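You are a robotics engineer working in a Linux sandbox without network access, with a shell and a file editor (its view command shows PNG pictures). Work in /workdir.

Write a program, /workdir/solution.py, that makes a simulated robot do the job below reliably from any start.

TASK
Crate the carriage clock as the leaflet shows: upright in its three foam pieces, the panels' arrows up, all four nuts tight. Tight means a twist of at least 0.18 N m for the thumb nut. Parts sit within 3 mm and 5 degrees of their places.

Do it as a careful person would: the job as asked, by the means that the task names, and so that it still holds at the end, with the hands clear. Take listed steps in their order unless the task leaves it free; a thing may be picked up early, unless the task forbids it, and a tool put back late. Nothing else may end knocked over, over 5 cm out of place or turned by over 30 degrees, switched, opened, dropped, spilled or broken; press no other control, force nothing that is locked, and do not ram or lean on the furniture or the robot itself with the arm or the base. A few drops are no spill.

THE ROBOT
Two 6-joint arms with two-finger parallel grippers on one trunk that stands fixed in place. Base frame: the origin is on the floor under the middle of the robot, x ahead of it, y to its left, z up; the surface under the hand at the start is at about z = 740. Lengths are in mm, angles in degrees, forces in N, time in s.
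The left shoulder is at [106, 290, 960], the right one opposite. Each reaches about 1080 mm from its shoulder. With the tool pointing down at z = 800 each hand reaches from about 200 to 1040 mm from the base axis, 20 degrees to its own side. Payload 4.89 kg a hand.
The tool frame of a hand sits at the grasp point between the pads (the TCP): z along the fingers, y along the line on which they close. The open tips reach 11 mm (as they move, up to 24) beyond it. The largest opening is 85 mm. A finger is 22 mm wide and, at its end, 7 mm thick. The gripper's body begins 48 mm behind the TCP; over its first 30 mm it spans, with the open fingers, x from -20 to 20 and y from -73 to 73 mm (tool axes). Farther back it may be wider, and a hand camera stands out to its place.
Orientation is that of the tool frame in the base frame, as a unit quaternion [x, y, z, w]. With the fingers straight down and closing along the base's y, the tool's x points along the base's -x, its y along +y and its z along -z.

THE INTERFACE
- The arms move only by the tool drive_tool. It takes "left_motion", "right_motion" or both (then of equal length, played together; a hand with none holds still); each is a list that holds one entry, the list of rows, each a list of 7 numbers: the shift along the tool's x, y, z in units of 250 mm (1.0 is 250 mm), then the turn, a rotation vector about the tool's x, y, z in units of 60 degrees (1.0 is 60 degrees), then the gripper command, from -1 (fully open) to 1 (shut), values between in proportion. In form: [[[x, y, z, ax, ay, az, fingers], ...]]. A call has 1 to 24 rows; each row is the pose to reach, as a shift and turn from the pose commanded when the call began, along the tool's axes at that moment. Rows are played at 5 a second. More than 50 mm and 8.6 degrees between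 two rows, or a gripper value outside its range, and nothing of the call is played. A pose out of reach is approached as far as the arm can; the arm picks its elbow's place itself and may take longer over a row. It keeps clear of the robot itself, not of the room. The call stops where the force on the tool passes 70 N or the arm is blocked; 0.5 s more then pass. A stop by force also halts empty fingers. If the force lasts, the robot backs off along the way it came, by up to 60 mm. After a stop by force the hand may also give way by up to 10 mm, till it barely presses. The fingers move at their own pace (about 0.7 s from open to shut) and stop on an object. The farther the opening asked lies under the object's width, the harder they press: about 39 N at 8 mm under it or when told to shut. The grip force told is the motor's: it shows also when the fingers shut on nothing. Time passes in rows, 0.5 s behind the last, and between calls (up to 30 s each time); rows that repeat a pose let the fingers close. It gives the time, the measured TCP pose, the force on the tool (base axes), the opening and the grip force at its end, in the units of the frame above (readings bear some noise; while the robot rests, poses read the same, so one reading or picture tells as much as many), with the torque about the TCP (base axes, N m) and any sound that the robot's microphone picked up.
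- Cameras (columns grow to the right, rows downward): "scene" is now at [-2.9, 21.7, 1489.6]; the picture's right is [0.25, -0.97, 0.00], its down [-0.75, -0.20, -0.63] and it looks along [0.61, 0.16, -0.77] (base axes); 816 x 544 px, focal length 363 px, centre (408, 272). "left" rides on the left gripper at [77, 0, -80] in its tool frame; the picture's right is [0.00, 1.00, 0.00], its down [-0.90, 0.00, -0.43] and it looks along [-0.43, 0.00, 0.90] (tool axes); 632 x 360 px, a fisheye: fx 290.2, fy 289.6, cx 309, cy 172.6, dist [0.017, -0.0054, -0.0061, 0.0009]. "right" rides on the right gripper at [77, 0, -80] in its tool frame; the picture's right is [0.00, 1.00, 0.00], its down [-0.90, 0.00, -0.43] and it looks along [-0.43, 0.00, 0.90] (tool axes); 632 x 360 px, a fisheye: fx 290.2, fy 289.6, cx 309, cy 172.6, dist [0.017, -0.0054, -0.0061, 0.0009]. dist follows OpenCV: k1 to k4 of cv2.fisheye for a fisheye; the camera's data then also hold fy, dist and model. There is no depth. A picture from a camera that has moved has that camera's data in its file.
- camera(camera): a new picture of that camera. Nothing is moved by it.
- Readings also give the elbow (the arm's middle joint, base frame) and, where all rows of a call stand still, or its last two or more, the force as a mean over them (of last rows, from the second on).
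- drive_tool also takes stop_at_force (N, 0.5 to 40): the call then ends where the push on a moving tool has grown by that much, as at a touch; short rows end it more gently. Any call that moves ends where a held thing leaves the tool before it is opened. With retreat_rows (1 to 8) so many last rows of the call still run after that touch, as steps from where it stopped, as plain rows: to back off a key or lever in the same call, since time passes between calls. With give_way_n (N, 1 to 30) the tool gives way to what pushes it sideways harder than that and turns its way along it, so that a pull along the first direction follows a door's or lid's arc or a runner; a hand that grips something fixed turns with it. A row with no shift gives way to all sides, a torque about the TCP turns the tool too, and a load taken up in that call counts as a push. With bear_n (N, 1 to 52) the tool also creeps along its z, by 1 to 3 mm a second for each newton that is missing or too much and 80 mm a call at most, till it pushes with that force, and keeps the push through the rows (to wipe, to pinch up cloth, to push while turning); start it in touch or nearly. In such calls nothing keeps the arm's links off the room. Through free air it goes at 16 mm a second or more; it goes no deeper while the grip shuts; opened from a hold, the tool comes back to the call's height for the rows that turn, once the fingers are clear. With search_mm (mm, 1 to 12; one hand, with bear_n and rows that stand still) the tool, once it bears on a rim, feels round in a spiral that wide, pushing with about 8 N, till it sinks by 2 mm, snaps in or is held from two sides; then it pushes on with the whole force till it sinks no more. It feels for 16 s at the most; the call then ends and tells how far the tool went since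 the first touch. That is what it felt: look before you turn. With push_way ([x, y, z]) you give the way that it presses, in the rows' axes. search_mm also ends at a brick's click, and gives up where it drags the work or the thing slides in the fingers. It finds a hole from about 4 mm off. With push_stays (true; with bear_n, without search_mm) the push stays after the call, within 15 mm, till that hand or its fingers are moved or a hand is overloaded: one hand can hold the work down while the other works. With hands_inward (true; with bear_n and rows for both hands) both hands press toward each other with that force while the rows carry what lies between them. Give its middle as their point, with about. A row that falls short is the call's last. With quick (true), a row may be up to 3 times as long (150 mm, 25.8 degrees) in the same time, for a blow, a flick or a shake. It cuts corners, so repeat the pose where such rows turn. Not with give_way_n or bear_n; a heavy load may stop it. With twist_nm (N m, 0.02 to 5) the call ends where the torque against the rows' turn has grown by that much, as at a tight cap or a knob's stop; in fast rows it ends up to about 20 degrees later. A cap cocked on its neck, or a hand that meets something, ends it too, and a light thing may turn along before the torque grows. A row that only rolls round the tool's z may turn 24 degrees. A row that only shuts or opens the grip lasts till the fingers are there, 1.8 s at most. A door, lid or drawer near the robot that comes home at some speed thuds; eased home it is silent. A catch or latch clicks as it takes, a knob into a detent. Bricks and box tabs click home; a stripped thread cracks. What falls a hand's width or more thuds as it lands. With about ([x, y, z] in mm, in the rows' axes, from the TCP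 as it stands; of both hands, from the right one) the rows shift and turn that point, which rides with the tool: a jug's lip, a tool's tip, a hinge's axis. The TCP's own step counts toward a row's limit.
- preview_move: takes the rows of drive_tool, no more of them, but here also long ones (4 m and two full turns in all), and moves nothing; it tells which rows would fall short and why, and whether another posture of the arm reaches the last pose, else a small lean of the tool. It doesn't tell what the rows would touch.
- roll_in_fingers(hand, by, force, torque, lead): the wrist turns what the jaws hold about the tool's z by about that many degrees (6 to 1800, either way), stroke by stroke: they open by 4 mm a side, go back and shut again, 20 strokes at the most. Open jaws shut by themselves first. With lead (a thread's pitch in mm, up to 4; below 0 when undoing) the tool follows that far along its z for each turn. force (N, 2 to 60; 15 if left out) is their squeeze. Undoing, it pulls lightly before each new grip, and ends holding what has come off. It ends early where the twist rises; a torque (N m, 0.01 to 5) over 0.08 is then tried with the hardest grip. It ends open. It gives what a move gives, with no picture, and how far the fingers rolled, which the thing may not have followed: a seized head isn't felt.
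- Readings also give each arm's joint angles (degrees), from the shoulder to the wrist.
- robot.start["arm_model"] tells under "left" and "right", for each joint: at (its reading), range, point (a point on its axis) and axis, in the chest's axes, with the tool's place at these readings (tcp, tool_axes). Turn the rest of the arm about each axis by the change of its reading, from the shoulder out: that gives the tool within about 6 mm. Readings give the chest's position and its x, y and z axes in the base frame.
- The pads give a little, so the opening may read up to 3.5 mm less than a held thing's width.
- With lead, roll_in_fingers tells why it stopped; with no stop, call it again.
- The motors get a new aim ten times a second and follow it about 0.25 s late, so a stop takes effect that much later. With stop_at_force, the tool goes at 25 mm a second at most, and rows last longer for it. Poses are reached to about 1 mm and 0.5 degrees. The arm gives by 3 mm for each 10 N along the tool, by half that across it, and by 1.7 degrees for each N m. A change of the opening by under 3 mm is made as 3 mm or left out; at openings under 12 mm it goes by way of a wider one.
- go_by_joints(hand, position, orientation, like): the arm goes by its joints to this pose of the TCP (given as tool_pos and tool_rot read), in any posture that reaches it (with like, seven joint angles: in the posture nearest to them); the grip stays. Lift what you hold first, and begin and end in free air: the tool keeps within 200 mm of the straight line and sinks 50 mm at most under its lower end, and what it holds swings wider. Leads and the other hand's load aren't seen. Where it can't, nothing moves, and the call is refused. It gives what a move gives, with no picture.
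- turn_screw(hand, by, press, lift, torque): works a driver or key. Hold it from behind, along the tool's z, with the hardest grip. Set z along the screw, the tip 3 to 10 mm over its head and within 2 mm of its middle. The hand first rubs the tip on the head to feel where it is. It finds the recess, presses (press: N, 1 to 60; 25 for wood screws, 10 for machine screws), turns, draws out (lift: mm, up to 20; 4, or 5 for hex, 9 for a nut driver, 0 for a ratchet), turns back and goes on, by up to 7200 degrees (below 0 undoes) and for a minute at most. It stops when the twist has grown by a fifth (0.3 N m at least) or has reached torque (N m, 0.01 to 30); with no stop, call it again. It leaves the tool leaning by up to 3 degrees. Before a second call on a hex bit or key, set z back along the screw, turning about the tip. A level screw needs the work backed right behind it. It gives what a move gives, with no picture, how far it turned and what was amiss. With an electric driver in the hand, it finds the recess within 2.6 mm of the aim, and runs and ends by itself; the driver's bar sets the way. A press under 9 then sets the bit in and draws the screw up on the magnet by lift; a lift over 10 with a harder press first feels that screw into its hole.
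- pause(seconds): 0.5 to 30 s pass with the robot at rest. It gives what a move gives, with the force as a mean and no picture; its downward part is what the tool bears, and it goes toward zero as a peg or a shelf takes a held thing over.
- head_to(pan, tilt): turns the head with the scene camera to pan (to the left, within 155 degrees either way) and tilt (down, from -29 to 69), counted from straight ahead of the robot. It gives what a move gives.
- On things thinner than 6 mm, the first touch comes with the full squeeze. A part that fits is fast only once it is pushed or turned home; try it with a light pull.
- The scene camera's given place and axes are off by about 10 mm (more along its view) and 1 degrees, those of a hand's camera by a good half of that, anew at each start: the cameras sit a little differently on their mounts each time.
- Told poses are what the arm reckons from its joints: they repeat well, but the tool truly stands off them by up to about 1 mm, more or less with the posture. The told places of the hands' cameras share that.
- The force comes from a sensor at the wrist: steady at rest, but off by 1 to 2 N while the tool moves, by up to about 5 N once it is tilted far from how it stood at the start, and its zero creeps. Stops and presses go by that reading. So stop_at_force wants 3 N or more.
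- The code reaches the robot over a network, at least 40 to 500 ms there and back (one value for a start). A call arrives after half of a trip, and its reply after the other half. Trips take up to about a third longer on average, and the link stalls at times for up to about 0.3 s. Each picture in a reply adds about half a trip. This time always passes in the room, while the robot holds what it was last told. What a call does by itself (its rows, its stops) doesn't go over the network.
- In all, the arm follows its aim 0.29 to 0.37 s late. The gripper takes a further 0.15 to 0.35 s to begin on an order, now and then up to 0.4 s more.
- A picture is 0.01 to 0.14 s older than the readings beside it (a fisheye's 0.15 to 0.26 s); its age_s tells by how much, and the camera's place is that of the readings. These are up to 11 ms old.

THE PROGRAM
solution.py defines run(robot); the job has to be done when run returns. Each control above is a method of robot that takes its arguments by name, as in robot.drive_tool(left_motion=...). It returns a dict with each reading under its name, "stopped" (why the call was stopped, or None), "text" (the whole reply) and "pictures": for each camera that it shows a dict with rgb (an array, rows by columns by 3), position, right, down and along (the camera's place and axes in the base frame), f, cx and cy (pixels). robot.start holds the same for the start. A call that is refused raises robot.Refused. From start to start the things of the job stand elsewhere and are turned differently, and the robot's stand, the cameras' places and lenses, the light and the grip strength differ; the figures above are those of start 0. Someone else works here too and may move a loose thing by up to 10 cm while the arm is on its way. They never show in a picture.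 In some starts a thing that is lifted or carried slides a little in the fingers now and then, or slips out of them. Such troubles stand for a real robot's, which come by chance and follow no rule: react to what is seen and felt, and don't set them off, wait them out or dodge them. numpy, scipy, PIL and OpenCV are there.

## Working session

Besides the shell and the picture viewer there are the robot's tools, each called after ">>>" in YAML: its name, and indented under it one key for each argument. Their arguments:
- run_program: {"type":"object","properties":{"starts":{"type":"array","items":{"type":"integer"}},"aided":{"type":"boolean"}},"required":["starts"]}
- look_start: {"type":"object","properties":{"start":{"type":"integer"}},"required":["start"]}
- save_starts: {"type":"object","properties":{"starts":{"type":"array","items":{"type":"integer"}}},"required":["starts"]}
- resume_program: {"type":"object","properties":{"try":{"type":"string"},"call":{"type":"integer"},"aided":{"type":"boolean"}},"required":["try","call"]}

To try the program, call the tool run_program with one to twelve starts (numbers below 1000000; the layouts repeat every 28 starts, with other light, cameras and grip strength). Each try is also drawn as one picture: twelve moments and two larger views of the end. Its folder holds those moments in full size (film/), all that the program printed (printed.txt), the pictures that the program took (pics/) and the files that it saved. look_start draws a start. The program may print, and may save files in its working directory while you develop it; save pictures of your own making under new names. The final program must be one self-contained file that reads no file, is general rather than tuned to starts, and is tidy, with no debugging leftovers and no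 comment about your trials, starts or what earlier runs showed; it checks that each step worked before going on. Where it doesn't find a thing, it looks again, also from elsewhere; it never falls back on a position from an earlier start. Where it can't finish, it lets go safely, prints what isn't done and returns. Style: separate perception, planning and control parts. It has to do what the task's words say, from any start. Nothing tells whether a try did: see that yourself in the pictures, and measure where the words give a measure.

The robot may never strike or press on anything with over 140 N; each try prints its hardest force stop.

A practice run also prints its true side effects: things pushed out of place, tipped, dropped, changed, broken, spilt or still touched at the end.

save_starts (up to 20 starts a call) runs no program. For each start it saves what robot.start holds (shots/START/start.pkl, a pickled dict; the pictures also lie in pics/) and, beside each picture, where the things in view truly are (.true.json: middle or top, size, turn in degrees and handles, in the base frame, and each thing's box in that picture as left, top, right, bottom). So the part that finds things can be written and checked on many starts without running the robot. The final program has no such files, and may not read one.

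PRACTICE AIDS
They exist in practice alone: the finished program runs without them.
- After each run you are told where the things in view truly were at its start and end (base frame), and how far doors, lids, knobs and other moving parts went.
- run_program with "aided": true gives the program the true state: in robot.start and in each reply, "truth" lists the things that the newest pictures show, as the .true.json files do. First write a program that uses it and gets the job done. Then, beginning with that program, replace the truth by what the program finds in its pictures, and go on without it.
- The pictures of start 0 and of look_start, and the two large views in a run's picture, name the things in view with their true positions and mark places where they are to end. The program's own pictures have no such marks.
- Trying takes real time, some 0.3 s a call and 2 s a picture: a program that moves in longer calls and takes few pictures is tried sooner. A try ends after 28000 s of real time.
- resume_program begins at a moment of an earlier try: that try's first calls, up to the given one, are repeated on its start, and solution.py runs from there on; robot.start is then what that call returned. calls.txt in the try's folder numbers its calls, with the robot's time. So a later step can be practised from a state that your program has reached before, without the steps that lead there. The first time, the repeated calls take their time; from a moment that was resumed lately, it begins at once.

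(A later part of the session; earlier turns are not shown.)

```bash
cd /workdir && wc -l src/*.py && cat src/a_geometry.py src/b_shapes.py
```

```text
   152 src/a_geometry.py
   231 src/b_shapes.py
   382 src/c_camera.py
   333 src/d_finding.py
   209 src/e_scene.py
    87 src/f_reach.py
   112 src/g_grasps.py
   293 src/h_planner.py
   118 src/i_control.py
   341 src/j_job.py
  2258 total
import itertools
import math
from dataclasses import dataclass, replace
from functools import cached_property, lru_cache

import cv2
import numpy as np
from scipy import ndimage
from scipy.linalg import block_diag
from scipy.spatial import cKDTree
from scipy.spatial.transform import Rotation


# ======================================================================
# Geometry (mm and degrees; a pose is a 4 x 4 matrix)
# ======================================================================

UP = np.array([0.0, 0.0, 1.0])
DOWN = np.diag([-1.0, 1.0, -1.0])     # fingers down, camera on the robot's side


def unit(v):
    v = np.asarray(v, float)
    return v / np.maximum(np.linalg.norm(v, axis=-1, keepdims=True), 1e-9)


def spin(rotvec):
    """Rotation matrix of a rotation vector given in degrees."""
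    return Rotation.from_rotvec(np.asarray(rotvec, float), degrees=True).as_matrix()


def rot_x(angle):
    c, s = math.cos(math.radians(angle)), math.sin(math.radians(angle))
    return np.array([[1.0, 0, 0], [0, c, -s], [0, s, c]])


def rot_y(angle):
    c, s = math.cos(math.radians(angle)), math.sin(math.radians(angle))
    return np.array([[c, 0, s], [0, 1.0, 0], [-s, 0, c]])


def rot_z(angle):
    c, s = math.cos(math.radians(angle)), math.sin(math.radians(angle))
    return np.array([[c, -s, 0], [s, c, 0], [0, 0, 1.0]])


def rotvec_of(rot):
    return Rotation.from_matrix(rot[:3, :3]).as_rotvec(degrees=True)


def pose(position=(0, 0, 0), rot=None):
    T = np.eye(4)
    T[:3, 3] = position
    if rot is not None:
        T[:3, :3] = rot
    return T


def flat_pose(x, y, z, yaw=0.0):
    return pose((x, y, z), rot_z(yaw))


def inv(T):
    return pose(-T[:3, :3].T @ T[:3, 3], T[:3, :3].T)


def poses(positions, rots):
    """A stack of poses."""
    positions, rots = np.asarray(positions, float), np.asarray(rots, float)
    T = np.zeros(np.broadcast_shapes(positions.shape[:-1], rots.shape[:-2]) + (4, 4))
    T[..., :3, :3], T[..., :3, 3], T[..., 3, 3] = rots, positions, 1.0
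    return T


def apply(T, points):
    return np.asarray(points, float) @ T[:3, :3].T + T[:3, 3]


def shifted(T, by):
    """The pose moved by a vector of the outer frame."""
    return pose(T[:3, 3] + np.asarray(by, float), T[:3, :3])


def yaw_of(T):
    return math.degrees(math.atan2(T[1, 0], T[0, 0]))


def tilt_of(T):
    return math.degrees(math.acos(np.clip(T[2, 2], -1, 1)))


def wrap(angle, period=360.0):
    return (angle + period / 2) % period - period / 2


def gap(A, B):
    """Distance and angle between two poses."""
    return (float(np.linalg.norm(A[:3, 3] - B[:3, 3])),
            float(np.linalg.norm(rotvec_of(A[:3, :3].T @ B[:3, :3]))))


def blend(A, B, share):
    turn = rotvec_of(A[:3, :3].T @ B[:3, :3])
    return pose(A[:3, 3] + share * (B[:3, 3] - A[:3, 3]), A[:3, :3] @ spin(share * turn))


def frame_with_z(z, x_hint=(1.0, 0.0, 0.0)):
    """A rotation with the given z axis and its x axis nearest to the hint."""
    z = unit(z)
    x = np.asarray(x_hint, float) - z * np.dot(x_hint, z)
    if np.linalg.norm(x) < 1e-3:
        x = np.cross(z, (0.0, 1.0, 0.1))
    x = unit(x)
    return np.column_stack([x, np.cross(z, x), z])


def box_distance(points, boxes):
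    """Distance of each point to the nearest of some axis-aligned boxes, negative inside."""
    middle, half = boxes.mean(1), (boxes[:, 1] - boxes[:, 0]) / 2
    x, y, z = (np.abs(points[:, k] - middle[:, k, None]) - half[:, k, None] for k in range(3))
    outside = np.sqrt(np.maximum(x, 0) ** 2 + np.maximum(y, 0) ** 2 + np.maximum(z, 0) ** 2)
    return (outside + np.minimum(np.maximum(np.maximum(x, y), z), 0)).min(0)


def within(points, bounds, margin):
    """Which points lie in a box, or within a margin of it."""
    inside = (points > bounds[0] - margin) & (points < bounds[1] + margin)
    return inside[:, 0] & inside[:, 1] & inside[:, 2]


def grid_points(*axes):
    return np.stack(np.meshgrid(*axes, indexing="ij"), -1).reshape(-1, len(axes))


def lean_of(tool):
    """The rotation vector that leans a tool from straight down to where it points."""
    axis = np.cross(-UP, tool[:3, 2])
    return unit(axis) * math.degrees(math.acos(np.clip(-tool[2, 2], -1, 1)))


def heading_of(tool):
    """A tool's turn about its own axis, counted like a yaw: 0 with the camera on the robot's side."""
    return yaw_of(spin(-lean_of(tool)) @ tool[:3, :3] @ DOWN)


def tool_pose(position, heading=0.0, lean=(0.0, 0.0, 0.0)):
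    return pose(position, spin(lean) @ rot_z(heading) @ DOWN)


def backed(tool, distance):
    """A tool pose drawn back along the fingers."""
    return tool @ pose((0.0, 0.0, -distance))
from a_geometry import *


# ======================================================================
# Shapes of the parts and of the hand
# ======================================================================

class Shape:
    """A rigid shape made of blocks (x0, x1, y0, y1, z0, z1), less some cut-outs.

    It holds boxes that hide things, solids for clearance tests, and points along its
    edges for matching with pictures. Rings (x, y, z, radius, facing) are circular edges
    of a face that looks up (1) or down (-1), a hole's with a negative radius;
    rods (x, y, z0, z1, radius) are upright cylinders, seen by their outline.
    """

    def __init__(self, blocks=(), cuts=(), rings=(), rods=(), extras=(), step=3.0):
        self.boxes = np.zeros((0, 2, 3))
        self.ridges = []          # straight convex edges: both ends and the normal of one face
        self._rows = []
        if len(blocks):
            self._add_blocks(np.reshape(blocks, (-1, 3, 2)), np.reshape(cuts, (-1, 3, 2)), step)
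        for x, y, z, radius, facing in rings:
            for a in np.linspace(0, 2 * np.pi, int(max(12, 7 * radius / step)), endpoint=False):
                c, s = math.cos(a), math.sin(a)
                wall = (c, s, 0) if radius > 0 else facing * UP
                self._add_point((x + radius * c, y + radius * s, z), (-s, c, 0), facing * UP, wall, (99, 99), 0)
        for x, y, z0, z1, radius in rods:
            for z, side in itertools.product(np.arange(z0 + 1, z1, step), (-radius, radius)):
                self._add_point((x, y, z), UP, 0 * UP, 0 * UP, (99, 99), side)
        rows = np.array(self._rows)
        self.points, self.tangents = rows[:, 0:3], rows[:, 3:6]
        self.normals = rows[:, 6:12].reshape(-1, 2, 3)
        self.face_widths, self.bulge = rows[:, 12:14], rows[:, 14]
        self.samples = np.random.default_rng(0).permutation(np.flatnonzero(self.bulge == 0))
        self.solids = np.concatenate([self.boxes, np.reshape(extras, (-1, 3, 2)).transpose(0, 2, 1)])
        self.screens = self.boxes if len(blocks) else self.solids
        self.bounds = np.array([self.solids[:, 0].min(0), self.solids[:, 1].max(0)])
        self.corners = grid_points(*self.bounds.T)
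        self.hull = np.concatenate([grid_points(*box.T) for box in self.solids])
        self.centre = self.bounds.mean(0)
        self.radius = float(np.linalg.norm(self.bounds[1] - self.centre))
        inner = (self.points - 2.5 * self.normals.sum(1))[self.samples]
        self.inner = inner[box_distance(inner, self.solids) < 0]

    def _add_point(self, point, tangent, normal_a, normal_b, widths, bulge):
        self._rows.append([*point, *tangent, *normal_a, *normal_b, *widths, bulge])

    def _add_blocks(self, blocks, cuts, step):
        planes = [np.unique(np.concatenate([blocks[:, k].ravel(), cuts[:, k].ravel()])) for k in range(3)]
        middles = np.stack(np.meshgrid(*[(p[1:] + p[:-1]) / 2 for p in planes], indexing="ij"), -1)

        def covered(boxes):
            inside = (middles[..., None, :] > boxes[:, :, 0]) & (middles[..., None, :] < boxes[:, :, 1])
            return inside.all(-1).any(-1)

        full = covered(blocks) & ~covered(cuts)
        self.boxes = self._merge_cells(full.copy(), planes)
        for axis in range(3):
            order = [axis, (axis + 1) % 3, (axis + 2) % 3]
            self._add_edges(np.pad(full, 1).transpose(order), [planes[k] for k in order], np.eye(3)[order], step)

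    @staticmethod
    def _merge_cells(left, planes):
        boxes = []
        while left.any():
            lo = np.argwhere(left)[0]
            hi = lo + 1
            for axis in range(3):
                while hi[axis] < left.shape[axis]:
                    wider = hi + np.eye(3, dtype=int)[axis]
                    if not left[tuple(map(slice, lo, wider))].all():
                        break
                    hi = wider
            left[tuple(map(slice, lo, hi))] = False
            boxes.append([[planes[k][end[k]] for k in range(3)] for end in (lo, hi)])
        return np.array(boxes, float)

    def _add_edges(self, full, planes, axes, step):
        """Edges along axes[0] lie where one or three of the four cells round a grid line are solid."""
        for j, k in itertools.product(range(len(planes[1])), range(len(planes[2]))):
            around = full[1:-1, j:j + 2, k:k + 2]
            start = 0
            for pattern, run in itertools.groupby(map(tuple, around.reshape(-1, 4))):
                first, start = start, start + len(list(run))
                if sum(pattern) not in (1, 3):
                    continue
                convex = sum(pattern) == 1
                a, b = divmod(pattern.index(convex), 2)
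                sign = -1 if convex else 1
                normals = sign * (2 * a - 1) * axes[1], sign * (2 * b - 1) * axes[2]
                cells = full[first + 1]
                widths = (self._face_width(cells[j] != cells[j + 1], planes[2], k, b),
                          self._face_width(cells[:, k] != cells[:, k + 1], planes[1], j, a))
                lo, hi = planes[0][first], planes[0][start]
                if convex:
                    self.ridges.append([np.array([t, planes[1][j], planes[2][k]]) @ axes for t in (lo, hi)] + [normals[0]])
                count = int(max(2, round((hi - lo) / step)))
                for t in np.linspace(lo, hi, 2 * count + 1)[1::2]:
                    point = np.array([t, planes[1][j], planes[2][k]]) @ axes
                    self._add_point(point, axes[0], *normals, widths, 0)

    @staticmethod
    def _face_width(is_face, plane, index, upward):
        end = index
        while is_face[end + upward]:
            end += 1 if upward else -1
        return abs(plane[end] - plane[index])


def block(length, width, z0, z1, x=0.0, y=0.0):
    return (x - length / 2, x + length / 2, y - width / 2, y + width / 2, z0, z1)


TABLE_Z = 740.0
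CORNERS = [(-1, -1), (1, -1), (1, 1), (-1, 1)]
ROD_OFFSET = 68.0
ROD_XY = [(ROD_OFFSET * a, ROD_OFFSET * b) for a, b in CORNERS]
DECK_Z = 26.0
ROD_TOP_Z = 172.0
NUT_HEIGHT = 16.0


def foam(height, cuts):
    notches = [block(23, 23, 0, height, 63 * a, 63 * b) for a, b in CORNERS]
    return Shape([block(126, 126, 0, height)], notches + cuts)


# Each part has its origin in the middle of its underside (a post: in its middle).
SHAPES = {
    "base": Shape([block(170, 170, 16, DECK_Z)]
                  + [block(40, 40, 0, 16, 64 * a, 64 * b) for a, b in CORNERS]
                  + [block(104, 10, DECK_Z, 34, y=79 * a) for a in (-1, 1)]
                  + [block(10, 104, DECK_Z, 34, x=79 * a) for a in (-1, 1)],
                  rings=[(x, y, ROD_TOP_Z, -2.8, 1) for x, y in ROD_XY],
                  rods=[(x, y, DECK_Z + 10, ROD_TOP_Z - 3, 2.8) for x, y in ROD_XY],
                  extras=[block(6, 6, DECK_Z, ROD_TOP_Z, x, y) for x, y in ROD_XY]),
    "cradle": foam(34, [block(51, 51, 12, 34)]),
    "collar": foam(54, [block(51, 51, 0, 54)]),
    "pad": foam(20, [block(27, 33, 0, 20, x=30 * a) for a in (-1, 1)]),
    "clock": Shape([block(47, 47, 0.9, 6), block(44.6, 44.6, 6, 62.5), block(47, 47, 62.5, 66.8)],
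                   extras=[block(44, 44, 0, 1), block(30, 6, 66.8, 75)]),
    "post": Shape([block(30, 30, -55, 55)],
                  [block(8, 8, -55, 55), block(12, 8, -55, 55, x=15), block(8, 12, -55, 55, y=15)]),
    "panel": Shape([block(116, 6, 0, 109)]),
    "top": Shape([block(170, 170, 0, 6), block(90, 18, 6, 20)], rings=[(x, y, 6, -4.2, 1) for x, y in ROD_XY]),
    "bar": Shape([block(170, 24, 0, 12)], rings=[(ROD_OFFSET * a, 0, 12, -4.2, 1) for a in (-1, 1)]),
    "nut": Shape(rings=[(0, 0, NUT_HEIGHT, 13.6, 1), (0, 0, NUT_HEIGHT, -3.0, 1), (0, 0, 5, 13.6, -1),
                        (0, 0, 0, 8.5, -1), (0, 0, 0, -3.0, -1)],
                 rods=[(0, 0, 6, NUT_HEIGHT, 13.6), (0, 0, 0, 4, 8.5)],
                 extras=[block(*size, 5, NUT_HEIGHT) for size in ((26, 7), (23, 13), (13, 23), (7, 26))]
                 + [block(12, 12, 0, 5)], step=2.5),
    "pegboard": Shape([block(110, 110, 0, 8)], extras=[block(6, 6, 8, 26, 34 * a, 34 * b) for a, b in CORNERS]),
    "rack": Shape([block(150, 150, 0, 6)]),
}
END_OVER_END = pose(rot=rot_z(90) @ rot_x(180))     # leaves a post looking the same


def tip_reach(opening):
    """How far the finger tips reach beyond the TCP; they swing on a four-bar linkage."""
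    return -32.6 + math.sqrt(57.15 ** 2 - (min(opening, 86) / 2 - 5.2) ** 2)


def both_fingers(blocks):
    return blocks + [(x0, x1, -y1, -y0, z0, z1) for x0, x1, y0, y1, z0, z1 in blocks]


@lru_cache(maxsize=None)
def hand_shape(opening):
    """Fingers, links, body and camera in the tool frame, for an opening in whole mm."""
    half, tip = opening / 2, tip_reach(opening)
    links = [(-11, 11, half, half + 7.5, tip - 42, tip),
             (-11, 11, half, half + 14, tip - 44, tip - 9),
             (-14, 14, half, half + 31, tip - 62, tip - 44),
             (-19, 19, min(half + 2, 20), (half + 104) / 2, -70, tip - 58),
             (-19, 19, 0, 73, -105, -66)]
    body = [block(40, 50, -105, -48), block(76, 44, -190, -100), block(44, 76, -190, -100),
            block(62, 62, -190, -100), (-56, -30, -16, 16, -125, -87),
            (30, 64, -6, 6, -134, -108), (62, 100, -15, 15, -125, -88)]
    return Shape(both_fingers(links) + body, step=5.0)


def pad_shape(opening):
    """The two grey finger pads as the hand's own camera sees them."""
    half, tip = opening / 2, tip_reach(opening)
    return Shape(both_fingers([(-10.8, 10.8, half + 0.1, half + 6.9, tip - 38.2, tip - 3.4)]), step=1.5)


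@dataclass(eq=False)
class Body:
    """A shape at a pose T: in the base frame, in the frame of the body it sits on, or in a hand's tool frame."""
    kind: str
    T: np.ndarray
    on_hand: bool = False
    shape: Shape = None
    sits_on: object = None
    support: float = 0.0
    only_in: object = None

    def __post_init__(self):
        self.shape = self.shape or SHAPES[self.kind]

    @property
    def world(self):
        return self.sits_on.T @ self.T if self.sits_on else self.T

    def pose_in(self, view):
        return view.tool @ self.T if self.on_hand else self.world

    @property
    def centre(self):
        return apply(self.world, self.shape.centre)

    @property
    def corners(self):
        return apply(self.world, self.shape.corners)


def clearance(shape, T, bodies, enough=12.0):
    """The least gap between a shape at a pose and some bodies, negative where they overlap."""
    least = enough
    for body in bodies:
        if np.linalg.norm(apply(T, shape.centre) - body.centre) > shape.radius + body.shape.radius + enough:
            continue
        between = inv(body.world) @ T
        for a, b, D in ((shape, body.shape, between), (body.shape, shape, inv(between))):
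            points = apply(D, a.points)
            points = points[within(points, b.bounds, max(least, 0.0))]
            if len(points):
                least = min(least, float(box_distance(points, b.solids).min()))
    return least
```

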